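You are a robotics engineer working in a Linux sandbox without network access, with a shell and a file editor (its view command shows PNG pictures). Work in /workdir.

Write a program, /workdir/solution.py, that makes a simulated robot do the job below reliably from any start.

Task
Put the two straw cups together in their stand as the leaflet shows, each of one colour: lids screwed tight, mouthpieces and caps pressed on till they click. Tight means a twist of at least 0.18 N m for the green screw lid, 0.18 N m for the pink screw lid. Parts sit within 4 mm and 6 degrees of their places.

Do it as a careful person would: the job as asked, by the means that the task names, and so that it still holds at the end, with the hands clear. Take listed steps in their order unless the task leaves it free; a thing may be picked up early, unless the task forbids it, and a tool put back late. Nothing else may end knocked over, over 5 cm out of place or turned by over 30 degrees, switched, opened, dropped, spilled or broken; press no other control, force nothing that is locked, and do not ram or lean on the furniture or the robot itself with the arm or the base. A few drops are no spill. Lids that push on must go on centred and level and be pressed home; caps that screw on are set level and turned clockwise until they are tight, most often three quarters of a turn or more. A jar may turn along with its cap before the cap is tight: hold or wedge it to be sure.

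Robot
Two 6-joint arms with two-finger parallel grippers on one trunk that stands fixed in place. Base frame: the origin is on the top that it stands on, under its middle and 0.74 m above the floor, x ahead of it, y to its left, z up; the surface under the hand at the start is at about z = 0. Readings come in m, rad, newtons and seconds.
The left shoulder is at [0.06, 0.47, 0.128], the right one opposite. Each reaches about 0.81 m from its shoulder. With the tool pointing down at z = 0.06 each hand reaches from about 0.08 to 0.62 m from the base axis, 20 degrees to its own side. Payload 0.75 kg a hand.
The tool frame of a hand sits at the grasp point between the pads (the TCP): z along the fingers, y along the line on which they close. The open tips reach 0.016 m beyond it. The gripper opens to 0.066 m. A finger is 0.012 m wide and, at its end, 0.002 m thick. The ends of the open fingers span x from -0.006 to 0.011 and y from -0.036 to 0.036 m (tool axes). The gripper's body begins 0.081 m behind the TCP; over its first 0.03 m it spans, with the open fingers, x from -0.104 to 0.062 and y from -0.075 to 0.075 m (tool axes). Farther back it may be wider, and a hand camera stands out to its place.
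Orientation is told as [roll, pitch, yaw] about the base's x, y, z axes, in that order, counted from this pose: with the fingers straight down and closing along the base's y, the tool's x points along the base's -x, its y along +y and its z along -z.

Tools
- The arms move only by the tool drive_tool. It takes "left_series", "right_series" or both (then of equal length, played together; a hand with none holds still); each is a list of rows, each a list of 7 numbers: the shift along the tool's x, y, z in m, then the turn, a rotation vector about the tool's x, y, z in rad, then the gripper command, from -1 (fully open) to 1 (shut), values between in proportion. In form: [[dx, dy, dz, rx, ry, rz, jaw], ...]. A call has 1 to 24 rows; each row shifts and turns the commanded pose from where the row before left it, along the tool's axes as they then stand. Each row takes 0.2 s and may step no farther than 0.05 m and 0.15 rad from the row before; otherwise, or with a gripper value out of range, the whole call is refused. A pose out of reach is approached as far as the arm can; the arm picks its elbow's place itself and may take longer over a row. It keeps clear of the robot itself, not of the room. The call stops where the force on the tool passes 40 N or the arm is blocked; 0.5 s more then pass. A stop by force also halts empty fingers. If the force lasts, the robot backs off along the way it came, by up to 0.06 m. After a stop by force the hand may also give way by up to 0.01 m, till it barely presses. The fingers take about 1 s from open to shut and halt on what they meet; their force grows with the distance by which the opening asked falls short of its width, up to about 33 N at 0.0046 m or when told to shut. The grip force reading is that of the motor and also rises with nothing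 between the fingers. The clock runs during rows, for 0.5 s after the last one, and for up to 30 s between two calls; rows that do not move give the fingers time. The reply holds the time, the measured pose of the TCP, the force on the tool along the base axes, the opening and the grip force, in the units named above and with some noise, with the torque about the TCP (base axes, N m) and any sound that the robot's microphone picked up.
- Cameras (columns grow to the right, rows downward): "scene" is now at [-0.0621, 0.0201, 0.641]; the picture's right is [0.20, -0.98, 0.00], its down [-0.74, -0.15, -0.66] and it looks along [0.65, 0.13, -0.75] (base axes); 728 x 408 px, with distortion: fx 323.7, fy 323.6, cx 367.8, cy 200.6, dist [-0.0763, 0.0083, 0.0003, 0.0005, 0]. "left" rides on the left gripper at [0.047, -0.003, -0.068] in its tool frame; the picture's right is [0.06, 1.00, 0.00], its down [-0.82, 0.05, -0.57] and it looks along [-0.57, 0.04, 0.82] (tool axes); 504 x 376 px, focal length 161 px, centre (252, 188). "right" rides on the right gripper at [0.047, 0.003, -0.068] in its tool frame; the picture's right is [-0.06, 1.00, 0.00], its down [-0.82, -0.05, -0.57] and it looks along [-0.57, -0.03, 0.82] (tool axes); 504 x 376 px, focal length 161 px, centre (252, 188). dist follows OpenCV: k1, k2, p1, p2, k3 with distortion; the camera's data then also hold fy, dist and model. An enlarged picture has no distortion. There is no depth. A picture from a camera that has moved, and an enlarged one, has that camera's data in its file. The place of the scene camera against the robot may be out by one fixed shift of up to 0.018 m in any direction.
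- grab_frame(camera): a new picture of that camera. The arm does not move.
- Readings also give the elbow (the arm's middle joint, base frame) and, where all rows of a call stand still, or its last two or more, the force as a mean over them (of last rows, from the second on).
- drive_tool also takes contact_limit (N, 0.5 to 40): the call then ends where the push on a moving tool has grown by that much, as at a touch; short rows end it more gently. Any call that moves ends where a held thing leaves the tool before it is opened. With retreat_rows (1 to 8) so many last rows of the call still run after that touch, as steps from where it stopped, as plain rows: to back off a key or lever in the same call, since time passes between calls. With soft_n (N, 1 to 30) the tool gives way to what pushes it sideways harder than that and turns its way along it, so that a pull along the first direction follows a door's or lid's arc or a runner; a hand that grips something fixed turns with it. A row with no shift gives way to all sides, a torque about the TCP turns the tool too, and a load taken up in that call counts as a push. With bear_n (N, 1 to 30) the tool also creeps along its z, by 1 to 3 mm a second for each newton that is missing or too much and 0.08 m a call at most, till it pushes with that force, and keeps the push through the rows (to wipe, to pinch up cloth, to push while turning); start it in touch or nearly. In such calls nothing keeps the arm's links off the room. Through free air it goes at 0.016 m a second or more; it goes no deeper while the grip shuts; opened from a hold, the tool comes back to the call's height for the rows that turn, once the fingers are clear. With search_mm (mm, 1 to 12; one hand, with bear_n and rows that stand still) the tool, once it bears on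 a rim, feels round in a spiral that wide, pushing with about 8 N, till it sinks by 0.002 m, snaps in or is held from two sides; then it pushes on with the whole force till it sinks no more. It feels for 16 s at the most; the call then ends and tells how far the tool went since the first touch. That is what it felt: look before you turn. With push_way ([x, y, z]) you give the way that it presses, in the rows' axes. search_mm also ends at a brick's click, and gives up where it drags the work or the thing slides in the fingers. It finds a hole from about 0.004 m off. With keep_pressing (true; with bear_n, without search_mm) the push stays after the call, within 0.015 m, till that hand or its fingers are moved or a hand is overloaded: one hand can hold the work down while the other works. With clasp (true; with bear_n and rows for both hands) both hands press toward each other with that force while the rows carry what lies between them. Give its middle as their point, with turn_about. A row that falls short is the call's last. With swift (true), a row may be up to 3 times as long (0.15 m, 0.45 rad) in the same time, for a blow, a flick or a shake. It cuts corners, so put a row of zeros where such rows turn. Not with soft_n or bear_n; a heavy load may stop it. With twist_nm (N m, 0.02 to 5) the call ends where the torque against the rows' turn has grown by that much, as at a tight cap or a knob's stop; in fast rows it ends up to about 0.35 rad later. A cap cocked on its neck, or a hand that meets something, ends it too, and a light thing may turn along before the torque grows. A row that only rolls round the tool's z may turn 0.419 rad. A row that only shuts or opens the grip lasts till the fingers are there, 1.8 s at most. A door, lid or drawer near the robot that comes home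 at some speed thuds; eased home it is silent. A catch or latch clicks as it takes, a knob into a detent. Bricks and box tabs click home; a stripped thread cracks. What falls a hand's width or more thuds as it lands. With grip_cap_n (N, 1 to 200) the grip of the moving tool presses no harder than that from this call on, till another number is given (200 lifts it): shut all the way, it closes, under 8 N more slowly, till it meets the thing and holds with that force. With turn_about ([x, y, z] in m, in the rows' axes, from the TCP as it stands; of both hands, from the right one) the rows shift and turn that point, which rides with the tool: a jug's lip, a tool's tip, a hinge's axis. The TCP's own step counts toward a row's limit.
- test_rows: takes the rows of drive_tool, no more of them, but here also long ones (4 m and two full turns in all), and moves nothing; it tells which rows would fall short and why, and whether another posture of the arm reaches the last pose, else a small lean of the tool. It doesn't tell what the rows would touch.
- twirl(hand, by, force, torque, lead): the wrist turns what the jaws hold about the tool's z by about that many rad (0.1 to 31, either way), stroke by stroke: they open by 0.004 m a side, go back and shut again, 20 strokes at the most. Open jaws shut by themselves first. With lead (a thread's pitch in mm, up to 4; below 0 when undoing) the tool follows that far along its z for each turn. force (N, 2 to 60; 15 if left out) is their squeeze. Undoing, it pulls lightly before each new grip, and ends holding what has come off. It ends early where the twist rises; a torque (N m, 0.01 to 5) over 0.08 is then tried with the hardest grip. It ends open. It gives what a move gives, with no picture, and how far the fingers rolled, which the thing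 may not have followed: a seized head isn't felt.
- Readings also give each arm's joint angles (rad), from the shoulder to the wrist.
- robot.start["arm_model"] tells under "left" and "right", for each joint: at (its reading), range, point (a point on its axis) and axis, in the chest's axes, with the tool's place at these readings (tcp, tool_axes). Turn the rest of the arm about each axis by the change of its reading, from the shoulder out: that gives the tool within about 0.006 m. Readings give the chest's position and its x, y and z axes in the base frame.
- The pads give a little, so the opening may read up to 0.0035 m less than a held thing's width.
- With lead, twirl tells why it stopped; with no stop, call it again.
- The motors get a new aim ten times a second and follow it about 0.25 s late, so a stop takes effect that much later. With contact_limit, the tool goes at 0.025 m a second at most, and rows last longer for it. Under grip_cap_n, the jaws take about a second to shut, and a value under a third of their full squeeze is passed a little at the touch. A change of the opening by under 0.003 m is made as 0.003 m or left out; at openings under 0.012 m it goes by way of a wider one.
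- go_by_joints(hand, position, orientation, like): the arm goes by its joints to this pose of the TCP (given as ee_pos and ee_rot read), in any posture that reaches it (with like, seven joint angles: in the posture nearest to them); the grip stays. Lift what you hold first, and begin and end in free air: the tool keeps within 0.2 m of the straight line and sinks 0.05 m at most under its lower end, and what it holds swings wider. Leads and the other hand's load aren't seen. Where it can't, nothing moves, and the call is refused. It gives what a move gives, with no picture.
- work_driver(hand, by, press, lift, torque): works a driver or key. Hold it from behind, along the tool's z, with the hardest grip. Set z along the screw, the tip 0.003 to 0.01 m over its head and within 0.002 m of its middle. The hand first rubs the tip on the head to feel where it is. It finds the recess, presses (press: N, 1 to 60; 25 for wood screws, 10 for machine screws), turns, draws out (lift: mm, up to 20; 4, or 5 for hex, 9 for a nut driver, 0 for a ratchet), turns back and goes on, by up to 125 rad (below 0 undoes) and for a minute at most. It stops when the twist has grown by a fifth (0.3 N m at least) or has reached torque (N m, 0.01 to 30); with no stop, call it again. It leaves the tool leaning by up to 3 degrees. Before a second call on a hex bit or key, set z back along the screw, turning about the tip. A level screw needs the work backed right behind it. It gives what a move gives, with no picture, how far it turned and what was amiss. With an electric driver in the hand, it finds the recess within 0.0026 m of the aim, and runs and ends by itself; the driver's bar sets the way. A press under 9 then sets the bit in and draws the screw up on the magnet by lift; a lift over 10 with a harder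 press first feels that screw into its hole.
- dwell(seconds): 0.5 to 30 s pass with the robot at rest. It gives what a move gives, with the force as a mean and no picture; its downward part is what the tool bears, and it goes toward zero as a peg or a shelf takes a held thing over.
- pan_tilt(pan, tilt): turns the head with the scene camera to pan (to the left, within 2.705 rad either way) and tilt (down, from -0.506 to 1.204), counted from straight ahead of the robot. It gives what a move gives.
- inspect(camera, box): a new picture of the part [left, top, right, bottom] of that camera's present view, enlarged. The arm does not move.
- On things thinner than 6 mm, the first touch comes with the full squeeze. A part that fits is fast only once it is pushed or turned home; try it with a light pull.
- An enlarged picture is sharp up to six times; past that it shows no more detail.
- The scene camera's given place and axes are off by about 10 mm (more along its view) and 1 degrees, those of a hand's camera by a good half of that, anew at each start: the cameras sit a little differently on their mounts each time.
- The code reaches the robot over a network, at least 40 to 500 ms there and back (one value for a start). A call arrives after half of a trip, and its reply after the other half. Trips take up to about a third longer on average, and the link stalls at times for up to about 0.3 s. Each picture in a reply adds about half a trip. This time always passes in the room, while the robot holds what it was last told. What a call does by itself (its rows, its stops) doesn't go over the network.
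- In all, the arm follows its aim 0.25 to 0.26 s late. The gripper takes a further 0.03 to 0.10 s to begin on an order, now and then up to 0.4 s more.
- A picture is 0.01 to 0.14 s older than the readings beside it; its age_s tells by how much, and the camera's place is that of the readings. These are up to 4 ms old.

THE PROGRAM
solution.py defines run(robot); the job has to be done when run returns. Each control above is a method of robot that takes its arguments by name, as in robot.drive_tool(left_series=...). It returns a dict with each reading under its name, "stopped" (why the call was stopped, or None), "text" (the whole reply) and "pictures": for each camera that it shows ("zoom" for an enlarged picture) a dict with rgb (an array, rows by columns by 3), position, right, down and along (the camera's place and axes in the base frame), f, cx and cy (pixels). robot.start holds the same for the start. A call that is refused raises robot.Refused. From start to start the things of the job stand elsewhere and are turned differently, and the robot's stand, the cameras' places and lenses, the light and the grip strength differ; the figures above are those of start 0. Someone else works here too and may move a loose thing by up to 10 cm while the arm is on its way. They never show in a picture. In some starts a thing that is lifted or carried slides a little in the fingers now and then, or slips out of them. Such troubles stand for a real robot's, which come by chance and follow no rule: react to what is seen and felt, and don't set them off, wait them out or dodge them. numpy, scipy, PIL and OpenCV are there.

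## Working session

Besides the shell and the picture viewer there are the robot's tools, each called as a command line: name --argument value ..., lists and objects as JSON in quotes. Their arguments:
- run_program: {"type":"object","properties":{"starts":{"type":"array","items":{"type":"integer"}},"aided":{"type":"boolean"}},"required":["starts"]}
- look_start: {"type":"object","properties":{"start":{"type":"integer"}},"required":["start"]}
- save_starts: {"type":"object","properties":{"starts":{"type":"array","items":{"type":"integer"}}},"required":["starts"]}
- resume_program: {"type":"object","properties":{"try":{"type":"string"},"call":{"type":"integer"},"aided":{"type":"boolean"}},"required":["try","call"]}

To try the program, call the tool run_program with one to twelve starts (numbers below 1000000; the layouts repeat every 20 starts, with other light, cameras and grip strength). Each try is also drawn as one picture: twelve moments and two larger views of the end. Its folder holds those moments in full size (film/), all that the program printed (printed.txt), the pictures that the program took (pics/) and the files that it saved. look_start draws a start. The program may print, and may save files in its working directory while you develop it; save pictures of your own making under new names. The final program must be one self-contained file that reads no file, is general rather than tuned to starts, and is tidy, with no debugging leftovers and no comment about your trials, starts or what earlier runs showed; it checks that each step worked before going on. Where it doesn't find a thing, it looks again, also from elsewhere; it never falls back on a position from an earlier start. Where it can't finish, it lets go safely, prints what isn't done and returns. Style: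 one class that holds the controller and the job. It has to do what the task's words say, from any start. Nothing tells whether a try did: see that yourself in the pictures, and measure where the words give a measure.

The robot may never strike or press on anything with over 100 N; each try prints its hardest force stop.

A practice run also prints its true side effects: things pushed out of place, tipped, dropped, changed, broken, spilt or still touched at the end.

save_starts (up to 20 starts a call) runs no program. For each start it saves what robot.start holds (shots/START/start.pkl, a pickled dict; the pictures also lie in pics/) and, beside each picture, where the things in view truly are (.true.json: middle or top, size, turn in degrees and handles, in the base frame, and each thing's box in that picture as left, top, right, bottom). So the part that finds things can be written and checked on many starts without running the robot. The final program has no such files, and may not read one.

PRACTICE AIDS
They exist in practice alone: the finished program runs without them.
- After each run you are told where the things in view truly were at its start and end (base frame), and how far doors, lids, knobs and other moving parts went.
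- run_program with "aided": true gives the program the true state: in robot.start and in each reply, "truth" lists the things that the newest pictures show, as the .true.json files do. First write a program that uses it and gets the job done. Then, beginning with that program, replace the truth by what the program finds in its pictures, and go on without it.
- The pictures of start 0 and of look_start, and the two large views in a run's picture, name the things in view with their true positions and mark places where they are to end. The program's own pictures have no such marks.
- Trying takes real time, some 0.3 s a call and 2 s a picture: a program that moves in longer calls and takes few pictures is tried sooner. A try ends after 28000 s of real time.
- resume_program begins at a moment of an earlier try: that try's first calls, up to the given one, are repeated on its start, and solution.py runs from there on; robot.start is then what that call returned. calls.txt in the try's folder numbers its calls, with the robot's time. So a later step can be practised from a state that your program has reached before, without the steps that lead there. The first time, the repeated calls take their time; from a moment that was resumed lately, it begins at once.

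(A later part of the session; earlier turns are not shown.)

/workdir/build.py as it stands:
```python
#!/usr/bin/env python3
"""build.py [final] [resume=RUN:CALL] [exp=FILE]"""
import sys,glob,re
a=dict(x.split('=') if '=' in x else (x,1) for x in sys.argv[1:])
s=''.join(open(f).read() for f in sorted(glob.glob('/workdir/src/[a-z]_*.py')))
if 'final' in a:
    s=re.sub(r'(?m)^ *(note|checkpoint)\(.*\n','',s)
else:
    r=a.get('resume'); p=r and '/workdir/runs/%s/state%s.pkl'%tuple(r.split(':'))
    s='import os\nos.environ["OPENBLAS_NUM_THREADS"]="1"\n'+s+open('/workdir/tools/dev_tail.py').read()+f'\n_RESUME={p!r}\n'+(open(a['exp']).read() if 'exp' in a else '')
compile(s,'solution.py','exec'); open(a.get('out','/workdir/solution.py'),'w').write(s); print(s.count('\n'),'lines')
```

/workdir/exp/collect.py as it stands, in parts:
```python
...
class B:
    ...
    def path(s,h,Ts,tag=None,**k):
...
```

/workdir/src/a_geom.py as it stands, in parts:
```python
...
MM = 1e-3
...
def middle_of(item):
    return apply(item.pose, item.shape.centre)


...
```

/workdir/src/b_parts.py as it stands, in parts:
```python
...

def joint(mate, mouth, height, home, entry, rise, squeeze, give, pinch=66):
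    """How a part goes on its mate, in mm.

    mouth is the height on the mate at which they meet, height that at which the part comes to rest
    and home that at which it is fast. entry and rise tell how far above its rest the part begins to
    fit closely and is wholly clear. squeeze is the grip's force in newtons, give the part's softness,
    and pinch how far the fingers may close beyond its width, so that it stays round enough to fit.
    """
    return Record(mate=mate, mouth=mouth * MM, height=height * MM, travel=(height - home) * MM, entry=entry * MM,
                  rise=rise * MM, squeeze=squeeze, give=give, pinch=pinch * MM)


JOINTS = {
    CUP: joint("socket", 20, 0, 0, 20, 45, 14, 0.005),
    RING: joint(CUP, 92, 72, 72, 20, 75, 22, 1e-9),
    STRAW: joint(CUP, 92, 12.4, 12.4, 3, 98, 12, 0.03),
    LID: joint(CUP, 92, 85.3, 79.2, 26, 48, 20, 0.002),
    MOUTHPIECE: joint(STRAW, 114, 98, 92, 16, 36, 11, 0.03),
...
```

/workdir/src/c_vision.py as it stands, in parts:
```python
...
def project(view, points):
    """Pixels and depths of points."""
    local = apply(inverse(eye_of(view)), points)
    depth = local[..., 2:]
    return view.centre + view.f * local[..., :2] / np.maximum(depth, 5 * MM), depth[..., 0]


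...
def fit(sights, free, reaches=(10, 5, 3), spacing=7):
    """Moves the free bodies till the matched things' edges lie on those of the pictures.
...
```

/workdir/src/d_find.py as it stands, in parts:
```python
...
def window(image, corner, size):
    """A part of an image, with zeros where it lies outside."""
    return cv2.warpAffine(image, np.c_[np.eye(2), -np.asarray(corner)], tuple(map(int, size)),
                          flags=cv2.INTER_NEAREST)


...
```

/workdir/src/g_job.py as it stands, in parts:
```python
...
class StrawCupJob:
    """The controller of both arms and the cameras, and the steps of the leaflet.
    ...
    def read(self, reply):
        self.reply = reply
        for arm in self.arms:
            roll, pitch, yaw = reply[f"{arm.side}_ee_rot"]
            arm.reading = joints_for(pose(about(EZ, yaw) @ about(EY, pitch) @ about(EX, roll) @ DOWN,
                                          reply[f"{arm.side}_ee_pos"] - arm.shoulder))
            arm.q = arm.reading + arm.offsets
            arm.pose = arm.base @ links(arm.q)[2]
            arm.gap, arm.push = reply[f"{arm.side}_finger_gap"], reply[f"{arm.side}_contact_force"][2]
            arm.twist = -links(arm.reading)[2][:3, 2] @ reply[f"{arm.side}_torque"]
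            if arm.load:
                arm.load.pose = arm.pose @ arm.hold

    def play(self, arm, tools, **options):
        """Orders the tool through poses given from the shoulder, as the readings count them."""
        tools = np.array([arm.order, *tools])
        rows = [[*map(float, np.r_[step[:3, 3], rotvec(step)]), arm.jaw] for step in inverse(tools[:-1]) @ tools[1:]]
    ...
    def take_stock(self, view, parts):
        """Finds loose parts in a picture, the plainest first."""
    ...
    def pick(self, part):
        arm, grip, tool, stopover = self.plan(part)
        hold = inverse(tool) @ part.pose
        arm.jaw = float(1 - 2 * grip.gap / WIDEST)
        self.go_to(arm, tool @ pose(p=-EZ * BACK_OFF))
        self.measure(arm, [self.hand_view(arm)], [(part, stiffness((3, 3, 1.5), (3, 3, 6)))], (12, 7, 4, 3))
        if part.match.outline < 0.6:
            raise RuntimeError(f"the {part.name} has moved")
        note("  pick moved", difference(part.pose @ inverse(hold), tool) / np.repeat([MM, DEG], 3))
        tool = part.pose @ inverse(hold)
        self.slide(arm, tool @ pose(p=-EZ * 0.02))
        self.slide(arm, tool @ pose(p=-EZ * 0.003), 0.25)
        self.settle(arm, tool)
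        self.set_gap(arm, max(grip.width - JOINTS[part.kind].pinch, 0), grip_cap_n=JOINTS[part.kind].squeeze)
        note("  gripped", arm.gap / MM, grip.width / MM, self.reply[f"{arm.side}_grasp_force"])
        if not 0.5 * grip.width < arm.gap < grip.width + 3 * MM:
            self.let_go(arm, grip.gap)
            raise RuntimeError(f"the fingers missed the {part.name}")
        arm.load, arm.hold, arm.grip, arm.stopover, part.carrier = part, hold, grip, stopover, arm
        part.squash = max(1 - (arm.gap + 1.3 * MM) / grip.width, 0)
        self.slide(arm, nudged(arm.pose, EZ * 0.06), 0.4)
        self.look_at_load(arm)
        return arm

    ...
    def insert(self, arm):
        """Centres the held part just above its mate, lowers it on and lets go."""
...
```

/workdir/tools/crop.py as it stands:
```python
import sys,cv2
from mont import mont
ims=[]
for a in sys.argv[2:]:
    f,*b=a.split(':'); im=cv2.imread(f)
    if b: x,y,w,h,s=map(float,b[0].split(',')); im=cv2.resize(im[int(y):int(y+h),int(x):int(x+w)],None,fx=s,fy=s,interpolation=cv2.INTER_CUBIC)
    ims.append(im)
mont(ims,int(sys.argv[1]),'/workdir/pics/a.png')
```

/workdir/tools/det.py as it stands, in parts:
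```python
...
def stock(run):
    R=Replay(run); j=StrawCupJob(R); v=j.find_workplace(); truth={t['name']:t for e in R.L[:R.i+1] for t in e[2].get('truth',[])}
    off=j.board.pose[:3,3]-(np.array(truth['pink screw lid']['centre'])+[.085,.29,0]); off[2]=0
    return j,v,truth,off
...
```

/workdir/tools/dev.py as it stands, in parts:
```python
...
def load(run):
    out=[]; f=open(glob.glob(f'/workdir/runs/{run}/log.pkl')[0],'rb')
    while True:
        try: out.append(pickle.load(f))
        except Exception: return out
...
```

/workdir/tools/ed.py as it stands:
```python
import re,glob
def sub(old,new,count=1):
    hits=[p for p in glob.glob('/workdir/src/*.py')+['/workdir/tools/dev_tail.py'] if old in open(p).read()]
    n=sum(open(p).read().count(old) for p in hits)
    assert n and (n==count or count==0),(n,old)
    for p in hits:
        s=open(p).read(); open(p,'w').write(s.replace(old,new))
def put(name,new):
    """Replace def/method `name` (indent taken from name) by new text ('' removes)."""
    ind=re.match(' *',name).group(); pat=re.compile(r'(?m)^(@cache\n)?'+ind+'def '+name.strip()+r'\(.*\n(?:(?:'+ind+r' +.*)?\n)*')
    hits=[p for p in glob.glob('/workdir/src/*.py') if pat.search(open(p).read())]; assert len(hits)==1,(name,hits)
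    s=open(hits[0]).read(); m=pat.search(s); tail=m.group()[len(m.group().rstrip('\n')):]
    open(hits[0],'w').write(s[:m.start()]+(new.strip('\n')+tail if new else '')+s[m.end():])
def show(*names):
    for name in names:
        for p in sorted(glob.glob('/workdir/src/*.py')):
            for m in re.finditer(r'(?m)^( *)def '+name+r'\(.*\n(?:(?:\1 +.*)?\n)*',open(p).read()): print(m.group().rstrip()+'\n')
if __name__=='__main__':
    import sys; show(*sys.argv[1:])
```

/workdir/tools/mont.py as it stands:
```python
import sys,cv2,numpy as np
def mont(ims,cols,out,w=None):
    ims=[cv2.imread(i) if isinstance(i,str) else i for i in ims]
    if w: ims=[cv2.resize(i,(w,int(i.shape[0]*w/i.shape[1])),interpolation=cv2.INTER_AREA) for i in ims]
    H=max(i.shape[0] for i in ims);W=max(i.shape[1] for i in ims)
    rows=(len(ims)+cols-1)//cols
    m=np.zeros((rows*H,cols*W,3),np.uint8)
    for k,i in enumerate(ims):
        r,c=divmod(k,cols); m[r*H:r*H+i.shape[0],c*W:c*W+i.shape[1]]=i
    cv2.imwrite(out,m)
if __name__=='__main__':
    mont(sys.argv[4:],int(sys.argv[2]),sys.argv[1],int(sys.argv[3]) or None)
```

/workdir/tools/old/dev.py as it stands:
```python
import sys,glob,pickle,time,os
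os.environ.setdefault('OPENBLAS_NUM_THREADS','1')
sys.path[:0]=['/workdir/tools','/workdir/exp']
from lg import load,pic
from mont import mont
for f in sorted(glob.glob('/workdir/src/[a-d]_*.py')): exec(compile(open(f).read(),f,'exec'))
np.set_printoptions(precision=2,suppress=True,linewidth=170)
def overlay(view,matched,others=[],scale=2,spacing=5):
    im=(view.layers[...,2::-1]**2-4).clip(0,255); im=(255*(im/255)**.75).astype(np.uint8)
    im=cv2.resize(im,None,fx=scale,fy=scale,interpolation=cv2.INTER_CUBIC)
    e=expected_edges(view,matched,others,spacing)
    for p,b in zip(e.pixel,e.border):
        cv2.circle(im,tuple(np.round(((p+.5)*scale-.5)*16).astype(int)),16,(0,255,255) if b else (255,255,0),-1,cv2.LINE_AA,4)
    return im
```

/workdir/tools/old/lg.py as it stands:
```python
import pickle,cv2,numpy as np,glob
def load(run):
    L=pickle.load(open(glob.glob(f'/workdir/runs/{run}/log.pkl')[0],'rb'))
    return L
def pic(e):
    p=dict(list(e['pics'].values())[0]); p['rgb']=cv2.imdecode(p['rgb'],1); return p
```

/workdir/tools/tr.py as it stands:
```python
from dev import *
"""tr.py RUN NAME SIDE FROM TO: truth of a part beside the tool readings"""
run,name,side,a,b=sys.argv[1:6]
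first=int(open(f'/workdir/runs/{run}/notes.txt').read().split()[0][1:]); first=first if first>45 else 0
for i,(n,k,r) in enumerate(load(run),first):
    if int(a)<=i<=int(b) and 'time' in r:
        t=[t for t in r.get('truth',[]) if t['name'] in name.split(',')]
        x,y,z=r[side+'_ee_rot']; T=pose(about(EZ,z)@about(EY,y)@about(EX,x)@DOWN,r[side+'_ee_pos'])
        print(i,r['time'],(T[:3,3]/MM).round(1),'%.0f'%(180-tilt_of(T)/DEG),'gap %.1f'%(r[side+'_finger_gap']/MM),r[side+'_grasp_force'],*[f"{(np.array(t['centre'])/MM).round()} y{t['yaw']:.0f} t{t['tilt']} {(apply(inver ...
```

```bash
cd /workdir; cat runs/023_start1/notes.txt | sed 's/  */ /g' | grep -v "settle\|slid" | cut -c1-150 | head -90
```

```text
[611 o0] checkpoint 0
[616 o1] plan green mouthpiece left 1.94 0.20 0.88 0.86 tilt 3.62 80.00 
[618 o2] measure [-0.18 -0.84 0.4 0.31 0.21 0.38] ((green mouthpiece 1.00 19 0.00 0)) 
[618 o2] pick moved [ 0.42 -1.84 -0.66 -0.27 0.95 -0.38]
[623 o2] gripped 10.10 17.00 12.80
[625 o3] measure [ 0.23 -0.75 -0.52 0.39 0.38 0.75] ((green mouthpiece 1.00 37 0.79 14)) 
[625 o3] in hand [-0.15 -0.3 -3.44 -0.88 -6.01 -0.2 ] 35.59
[628 o5] measure [-1.19 -0.5 0.33 0.18 0.08 -0.1 ] ((green mouthpiece 0.97 33 1.00 10)) 
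[628 o5] off green mouthpiece [-0.74 -0.2 37.35] 1.05 38.28 mate [-0. 68.61 32.59] 0.57
[631 o7] measure [-1.77 -0.51 0.4 0.18 -0.01 -0.08] ((green mouthpiece 0.22 37 0.92 13)) 
[631 o7] TROUBLE the green mouthpiece isn't where it should be
[631 o7] CRASH Traceback (most recent call last):
 File "solution.py", line 1730, in run
 (_experiment if "_experiment" in globals() else StrawCupJob.run)(job)
 ~~~~~~~~~~~~~~~~~~~~~~~~~~~~~~~~~~~~~~~~~~~~~~~~~~~~~~~~~~~~~~~~^^^^^
 File "solution.py", line 1638, in run
 self.install(part)
 ~~~~~~~~~~~~^^^^^^
 File "solution.py", line 1618, in install
 self.deliver(self.pick(part))
 ~~~~~~~~~~~~^^^^^^^^^^^^^^^^^
 File "solution.py", line 1450, in deliver
 return self.insert(arm)
 ~~~~~~~~~~~^^^^^
 File "solution.py", line 1481, in insert
 self.look_at_seat(arm, part, 1)
 ~~~~~~~~~~~~~~~~~^^^^^^^^^^^^^^
 File "solution.py", line 1270, in look_at_seat
 raise RuntimeError(f"the {part.name} isn't where it should be")
RuntimeError: the green mouthpiece isn't where it should be

[631 o7] cpu 2.36 sim 814.80
```

```bash
cd /workdir/tools; python3 tr.py 023_start1 'green mouthpiece' left 623 636 | sed 's/  */ /g'; cd ..; grep slid runs/023_start1/notes.txt; python3 tools/mont.py pics/a.png 2 700 runs/023_start1/o00[4567]_m.jpg
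```

```text
623 803.9 [218.6 230.1 27.2] 1 gap 10.1 12.8 [210. 223. 17.] y-71 t89 [10. -4. 10.]
624 806.2 [216.8 231.1 85.2] 1 gap 9.9 13.6 [209. 224. 75.] y-71 t89 [ 9. -4. 10.]
626 811.7 [324.9 137.5 187.4] 89 gap 9.9 13.0 [309. 120. 186.] y71 t0 [-2. 18. 16.]
629 814.8 [325.5 137.4 176.8] 88 gap 15.0 10.8 [309. 120. 176.] y72 t1 [-1. 18. 15.]
[619 o2]   slid [-0.68 -0.41 -0.25  0.01  0.48  0.17]
[620 o2]   slid [-0.37 -0.71 -0.37  0.09  0.25  0.44]
[624 o2]   slid [ 0.64 -1.24  1.63 -0.2  -0.23  0.09]
[629 o5]   slid [ 0.2  -0.08  0.29 -0.26 -0.29 -0.05]
```

View /workdir/pics/a.png

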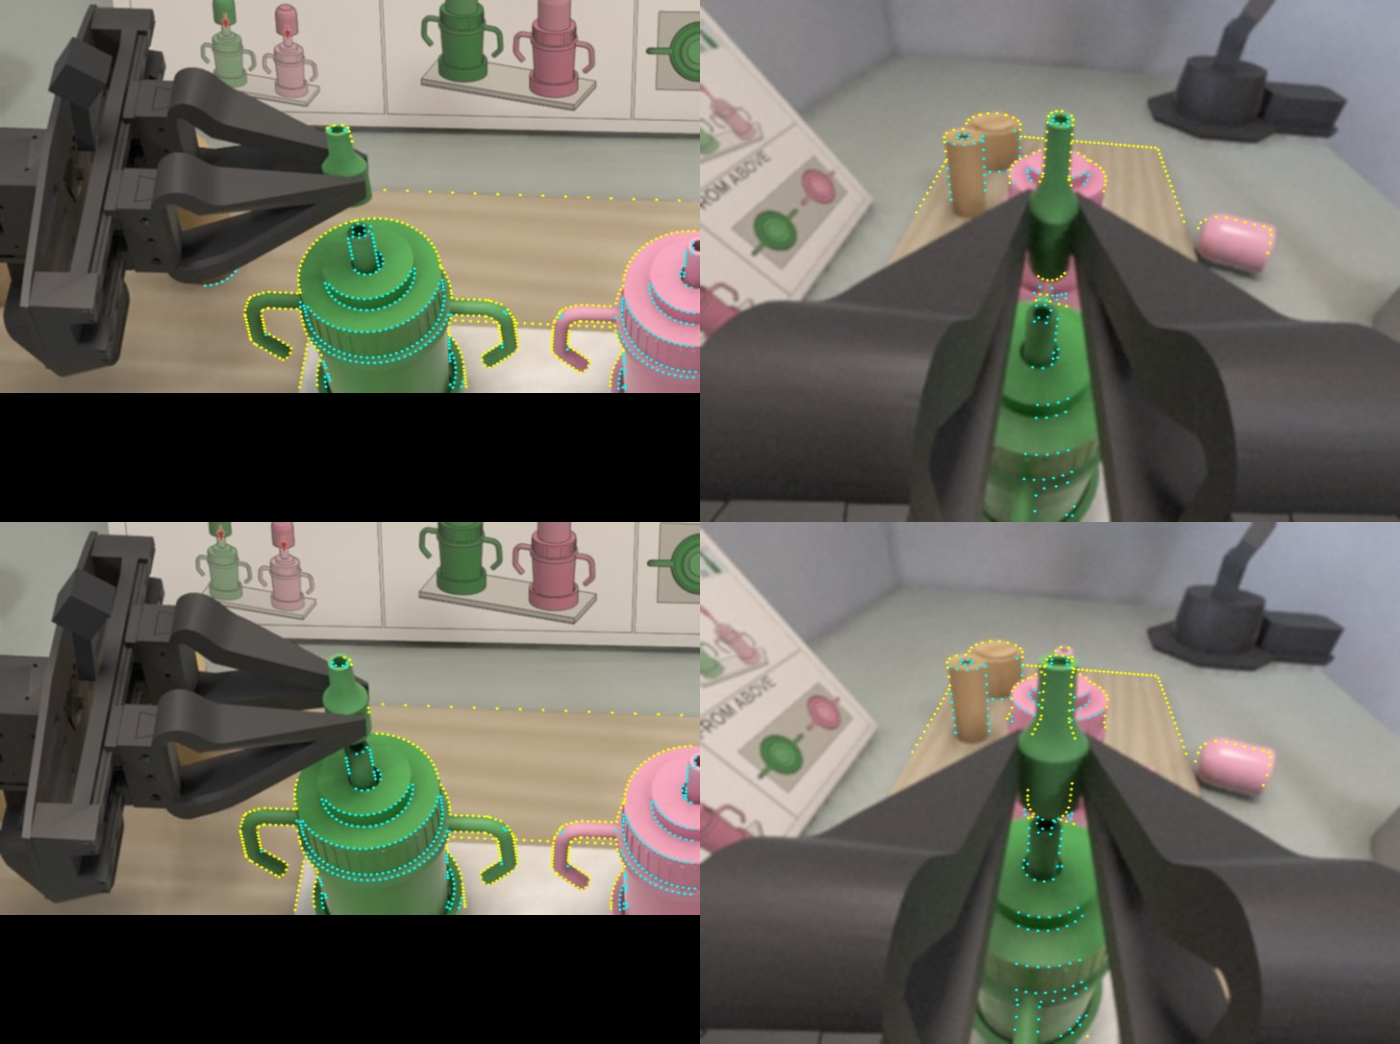

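```bash
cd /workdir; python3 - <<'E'
import sys; sys.path.insert(0,'tools')
from ed import *
sub(", give, pinch=66):",", give):")
sub("""give the part's softness,
    and pinch how far the fingers may close beyond its width, so that it stays round enough to fit.
""","""give the part's softness.
""")
sub(", pinch=pinch * MM)",")")
sub("max(grip.width - JOINTS[part.kind].pinch, 0)","0")
sub("""            arm.gap, arm.push = reply[f"{arm.side}_finger_gap"], reply[f"{arm.side}_contact_force"][2]
""","""            gap, arm.push = reply[f"{arm.side}_finger_gap"], reply[f"{arm.side}_contact_force"][2]
""")
sub("""                arm.load.pose = arm.pose @ arm.hold
""","""                arm.load.pose = arm.pose @ arm.hold
                arm.load.squash = np.clip(arm.load.squash + (arm.gap - gap) / arm.grip.width, 0,
                                          14 * JOINTS[arm.load.kind].give)
            arm.gap = gap
""")
E
./build.py resume=021_start1:611
```

```text
1737 lines
```

resume_program --try "021_start1" --call 611 --aided true

```text
start 1: the program ran to its end; ended at 805 s after 13 calls; force stops 0; side effects: cups green spout is still touched; picture: runs/024_start1/film.png
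truly, at the start (base frame, m): green cup middle [0.116, 0.27, 0.046], turned 154.0 degrees; green handle ring middle [0.298, 0.379, 0.033], turned 167.0 degrees; green valve straw middle [0.273, 0.29, 0.027], turned -33.0 degrees; pink cup middle [0.211, 0.153, 0.055], turned -170.0 degrees; pink handle ring middle [0.388, -0.235, 0.039], turned -90.0 degrees; pink valve straw middle [0.488, -0.218, 0.057], turned 110.0 degrees; green screw lid middle [0.187, 0.035, 0.023], turned -75.0 degrees; green mouthpiece middle [0.211, 0.222, 0.017], turned -75.0 degrees; green dust cap middle [0.499, 0.395, 0.022], turned -19.0 degrees; pink screw lid middle [0.225, -0.24, 0.023], turned -90.0 degrees; pink mouthpiece middle [0.235, -0.07, 0.017], turned -59.0 degrees; pink dust cap middle [0.145, -0.091, 0.022], turned -18.0 degrees; white cup stand middle [0.31, 0.05, 0.024], turned -90.0 degrees; straw cup board middle [0.31, 0.05, 0.044], turned -90.0 degrees; straw cup leaflet middle [0.59, 0.079, 0.133], turned -89.0 degrees
truly, at the end (base frame, m): green cup middle [0.309, 0.119, 0.065], turned 164.0 degrees; green handle ring middle [0.31, 0.118, 0.074], turned 90.0 degrees; green valve straw middle [0.309, 0.119, 0.088], turned 72.0 degrees; pink cup middle [0.309, -0.018, 0.065], turned -170.0 degrees; pink handle ring middle [0.309, -0.017, 0.074], turned -90.0 degrees; pink valve straw middle [0.308, -0.018, 0.088], turned 135.0 degrees; green screw lid middle [0.309, 0.119, 0.111], turned 129.0 degrees; green mouthpiece middle [0.21, 0.224, 0.076], turned -73.0 degrees; green dust cap middle [0.499, 0.395, 0.022], turned -19.0 degrees; pink screw lid middle [0.309, -0.018, 0.111], turned 79.0 degrees; pink mouthpiece middle [0.235, -0.07, 0.017], turned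 -59.0 degrees; pink dust cap middle [0.145, -0.091, 0.022], turned -18.0 degrees; white cup stand middle [0.31, 0.05, 0.024], turned -90.0 degrees; straw cup board middle [0.31, 0.05, 0.044], turned -90.0 degrees; straw cup leaflet middle [0.59, 0.079, 0.133], turned -89.0 degrees; yellow t-shirt middle [0.286, 0.668, 0.032], its own corners (two of the hem, then the upper outer ends) [[0.29, 0.589, 0.001], [0.282, 0.661, 0.001], [0.384, 0.717, 0.001], [0.209, 0.613, 0.001]], the middle of its top edge [0.309, 0.752, 0.005], 21% lying open
RuntimeError(f"no place to put the {part.name}")
RuntimeError: no place to put the green mouthpiece
```

```bash
cd /workdir; cat runs/024_start1/notes.txt | sed 's/  */ /g' | grep -v "settle\|slid\|measure" | cut -c1-150 | head -90
```

```text
[611 o0] checkpoint 0
[616 o1] plan green mouthpiece left 1.95 0.20 0.89 0.86 tilt 3.63 80.00 
[618 o2] pick moved [ 0.45 -1.89 -0.69 -0.21 0.72 -0.43]
[622 o2] gripped 9.90 17.00 12.90
[624 o3] in hand [ 1.11 -0.35 -3.61 -1.56 -5.88 0.1 ] 35.86
[624 o3] TROUBLE no place to put the green mouthpiece
[624 o3] CRASH Traceback (most recent call last):
 File "solution.py", line 1732, in run
 (_experiment if "_experiment" in globals() else StrawCupJob.run)(job)
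 ~~~~~~~~~~~~~~~~~~~~~~~~~~~~~~~~~~~~~~~~~~~~~~~~~~~~~~~~~~~~~~~~^^^^^
 File "solution.py", line 1640, in run
 self.install(part)
 ~~~~~~~~~~~~^^^^^^
 File "solution.py", line 1620, in install
 self.deliver(self.pick(part))
 ~~~~~~~~~~~~^^^^^^^^^^^^^^^^^
 File "solution.py", line 1461, in deliver
 raise RuntimeError(f"no place to put the {part.name}")
RuntimeError: no place to put the green mouthpiece

[624 o3] cpu 1.53 sim 805.00
```

```bash
cd /workdir/tools; cat plan.py det.py; time python3 plan.py '007*' 2>&1 | sed 's/  */ /g; s/^\[[0-9 o]*\] //' | awk '/plan/{ if ($0 ~ /STOP/) {print; next}; for(i=1;i<=NF;i++) if ($i=="left"||$i=="right") {if ($(i+1)>1.6) print; break}; next} !/found/{print}' | cut -c1-150 | head -70
```

```text
from det import *
import dev
N=dev.note
for run in [os.path.basename(r) for a in sys.argv[1:] for r in sorted(glob.glob('/workdir/runs/'+a))]:
    dev.note=lambda *a:0
    j,v,truth,off=stock(run); j.take_stock(v,j.parts); out=[]; t=time.time()
    dev.note=lambda tag,*a: tag=='plan' and out.append(f'{a[1][0]}{a[2]:.1f}/{a[7]:.0f}/{a[8]:.0f}'+('S%.0f'%a[9][2] if a[9] else ''))
    for p in j.parts:
        try: j.plan(p)
        except RuntimeError as e: out.append('NONE '+p.name)
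        p.pose=j.seat_of(p); p.done=True
    print(run[-7:],*out,round(time.time()-t))
from dev import *
def stock(run):
    R=Replay(run); j=StrawCupJob(R); v=j.find_workplace(); truth={t['name']:t for e in R.L[:R.i+1] for t in e[2].get('truth',[])}
    off=j.board.pose[:3,3]-(np.array(truth['pink screw lid']['centre'])+[.085,.29,0]); off[2]=0
    return j,v,truth,off
if __name__=='__main__':
  for run in [os.path.basename(r) for a in sys.argv[1:] for r in sorted(glob.glob('/workdir/runs/'+a))]:
    j,v,truth,off=stock(run); t0=time.time(); j.take_stock(v,j.parts); out=[]
    for p in j.parts:
        t=truth.get(p.name)
        if p.pose is None: out.append('MISSING '+p.name); continue
        if t is None: out.append('untrue '+p.name); continue
        e=(middle_of(p)-off-t['centre'])/MM
        if norm(e)>6 or abs(tilt_of(p.pose)/DEG-t['tilt'])>8: out.append(f"{p.name} {norm(e):.0f}mm {tilt_of(p.pose)/DEG:.0f}/{t['tilt']}")
    print(run,round(time.time()-t0,1),out); cv2.imwrite(f'/workdir/pics/d_{run}.jpg',overlay(v,j.fixtures+j.located(),j.robot_in(v),1))
_start0 l0.0/0/0 r0.0/10/10 l1.0/24/31 r0.2/20/20 l0.5/41/40 l2.3/46/70 l0.0/10/10 r0.0/1/0 NONE green mouthpiece r2.3/36/50 l0.7/37/60 l1.0/10/80 4
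_start1 l0.0/0/0 l0.0/10/10 l0.1/10/10 r0.2/20/20 l0.4/44/30 r0.0/10/10 l0.0/0/0 r0.0/1/0 l2.4/44/40 r2.7/29/60 l0.7/28/60 r0.6/41/50 2
_start2 l0.7/41/50 r0.0/10/10 l1.0/25/31 r0.2/20/20 l0.6/18/60 r0.4/49/30 l0.0/0/0 r0.0/1/0 r7.8/2/90S90 l7.8/15/110S90 l0.6/41/50 r0.7/42/50 3
_start3 l0.0/0/0 l0.0/0/0 l1.1/24/31 r0.1/20/20 l0.5/41/40 l0.8/33/60 l0.0/0/0 r0.9/30/30 NONE green mouthpiece l2.6/33/60 l1.0/10/80 r0.6/43/50 3
_start4 l0.0/0/0 r0.1/20/20 l0.1/4/10 r0.1/10/10 l0.6/55/20 r0.0/10/10 l0.0/1/0 r0.0/1/0 r7.3/4/80S90 l3.1/17/70 l1.1/26/80 r0.9/25/70 2
_start5 l0.0/0/0 l0.2/30/30 l0.1/14/20 r0.1/20/20 l0.0/0/0 l0.1/20/20 l0.0/0/0 r0.7/20/20 l0.7/15/0 r2.5/34/50 l1.2/4/90 r0.5/48/40 2
_start6 l0.0/0/0 r0.1/20/20 l0.4/55/10 r0.1/10/10 l0.4/44/30 r1.3/30/80 l0.0/0/0 r0.7/20/20 l7.5/1/90S90 NONE pink mouthpiece l2.0/19/100 r0.6/40/50 3
_start7 l0.1/21/20 r0.0/0/0 l0.1/20/20 r0.1/10/10 r0.0/10/10 r0.8/1/70 r0.7/20/20 r0.0/0/0 r7.6/14/80S90 NONE pink mouthpiece l0.6/29/60 r0.8/8/80 4
_start8 l0.0/0/0 r0.6/50/40 l0.1/10/10 r0.1/0/0 l0.5/43/40 r0.0/10/10 l0.0/0/0 r0.1/10/10 r8.5/17/90S90 r2.5/23/70 l0.6/39/50 r2.4/15/90 2
_start9 l0.0/0/0 r0.7/32/60 l0.6/58/20 r0.1/10/10 l1.2/44/70 r0.5/55/30 l0.0/0/0 r0.0/1/0 r2.4/18/70 NONE pink mouthpiece l1.4/23/80 r1.2/17/80 3
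real	1m27.154s
user	1m25.830s
sys	0m1.173s
```

```bash
cd /workdir/tools; cat > t10.py <<'E'
from dev import *
for s in range(20):
    T={t['name']:t for f in glob.glob(f'/workdir/shots/{s}/pics/*.true.json') for t in (lambda j: j if isinstance(j,list) else j.get('things',j))(json.load(open(f)))}
    key=[k for k in T['straw cup board'] if k in('centre','middle')][0]
    b=np.array(T['straw cup board'][key]); b[2]=0
    print(s,(b[:2]/MM).astype(int),*[f"{n[0]}{n.split()[-1][:3]} {((np.array(T[n][key])-b)/MM).round().astype(int)} {T[n].get('yaw',T[n].get('turn')):.0f}/{T[n].get('tilt')}" for n in ('green mouthpiece','pink mouthpiece','green dust cap','pink dust cap') if n in T])
E
python3 t10.py | sed 's/  */ /g'; cd ..; ls pics/d_007* >/dev/null && python3 tools/crop.py 3 pics/d_007_start0.jpg:380,330,520,330,1 pics/d_007_start3.jpg:380,330,520,330,1 pics/d_007_start2.jpg:380,330,520,330,1 pics/d_007_start6.jpg:600,330,520,330,1 pics/d_007_start7.jpg:600,330,520,330,1 pics/d_007_start9.jpg:600,330,520,330,1
```

```text
Traceback (most recent call last):
  File "/workdir/tools/t10.py", line 4, in <module>
    key=[k for k in T['straw cup board'] if k in('centre','middle')][0]
                    ~^^^^^^^^^^^^^^^^^^^
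KeyError: 'straw cup board'
```

View /workdir/pics/a.png

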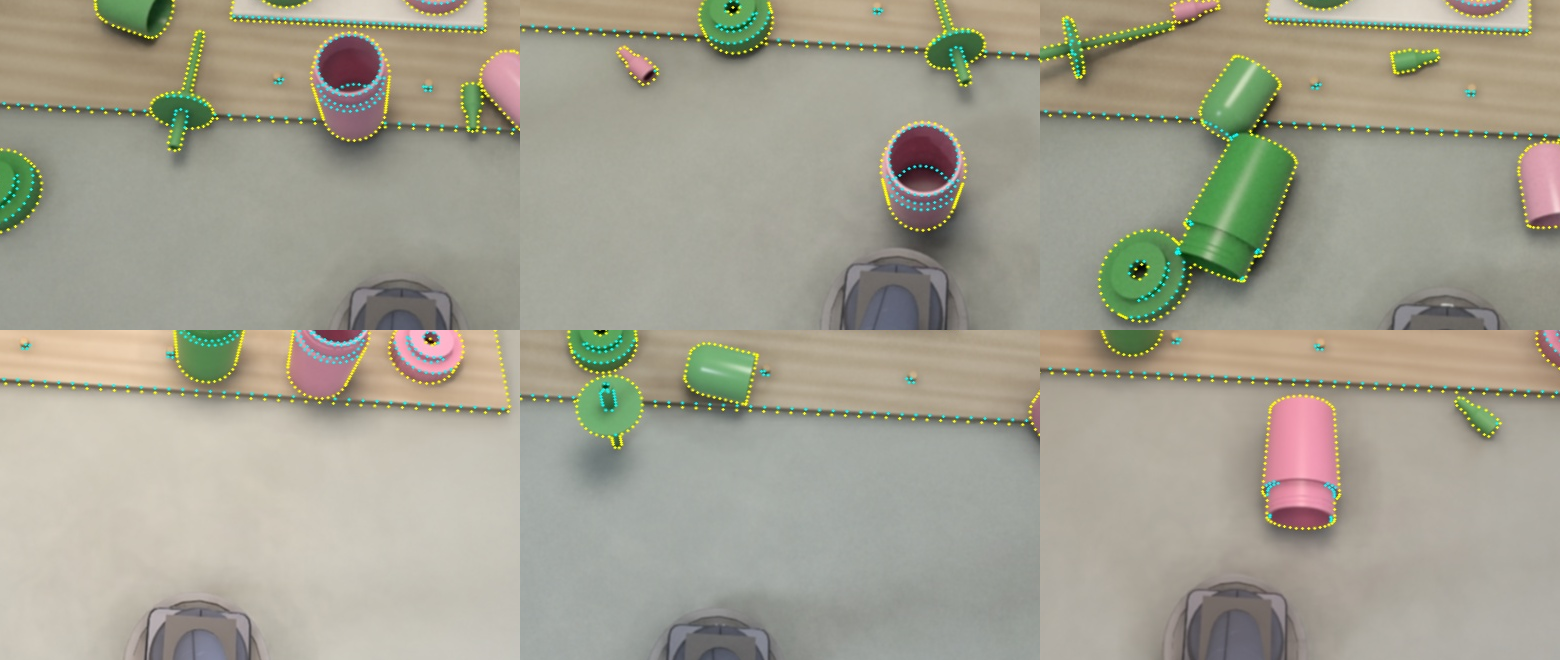

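```bash
cd /workdir/tools; cat > cache.py <<'E'
from det import *
import dev
dev.note=lambda *a:0
for run in [os.path.basename(r) for a in sys.argv[1:] for r in sorted(glob.glob('/workdir/runs/'+a))]:
    j,v,truth,off=stock(run); j.take_stock(v,j.parts)
    pickle.dump(({k:x for k,x in vars(j).items() if k!='robot'},(v.layers[...,2::-1]**2).clip(0,255).astype(np.uint8),Record(**{**vars(v),'layers':None})),open(f'/workdir/shots/L{int(run.split("start")[1])%20}.pkl','wb'))
E
cat >> dev.py <<'E'
def layout(n):
    d,im,v=pickle.load(open(f'/workdir/shots/L{n}.pkl','rb')); j=StrawCupJob.__new__(StrawCupJob); vars(j).update(d); return j,im,v
E
python3 cache.py '007*'; cat > t10.py <<'E'
from dev import *
out=[]
for n,k in ((0,8),(3,8),(6,9),(7,9),(9,9),(2,9),(4,8),(6,8),(7,8),(8,8),(4,4),(0,5)):
    j,im,v=layout(n); c=project(v,middle_of(j.parts[k]))[0].astype(int)
    w=window(im,c-(190,150),(380,300)); cv2.putText(w,f'{n} {j.parts[k].name}',(5,20),0,.6,(0,0,255),2); out.append(w)
cv2.imwrite('/workdir/pics/a.png',np.vstack([np.hstack(out[i:i+4]) for i in (0,4,8)]))
E
python3 t10.py
```

```text
(no output)
```

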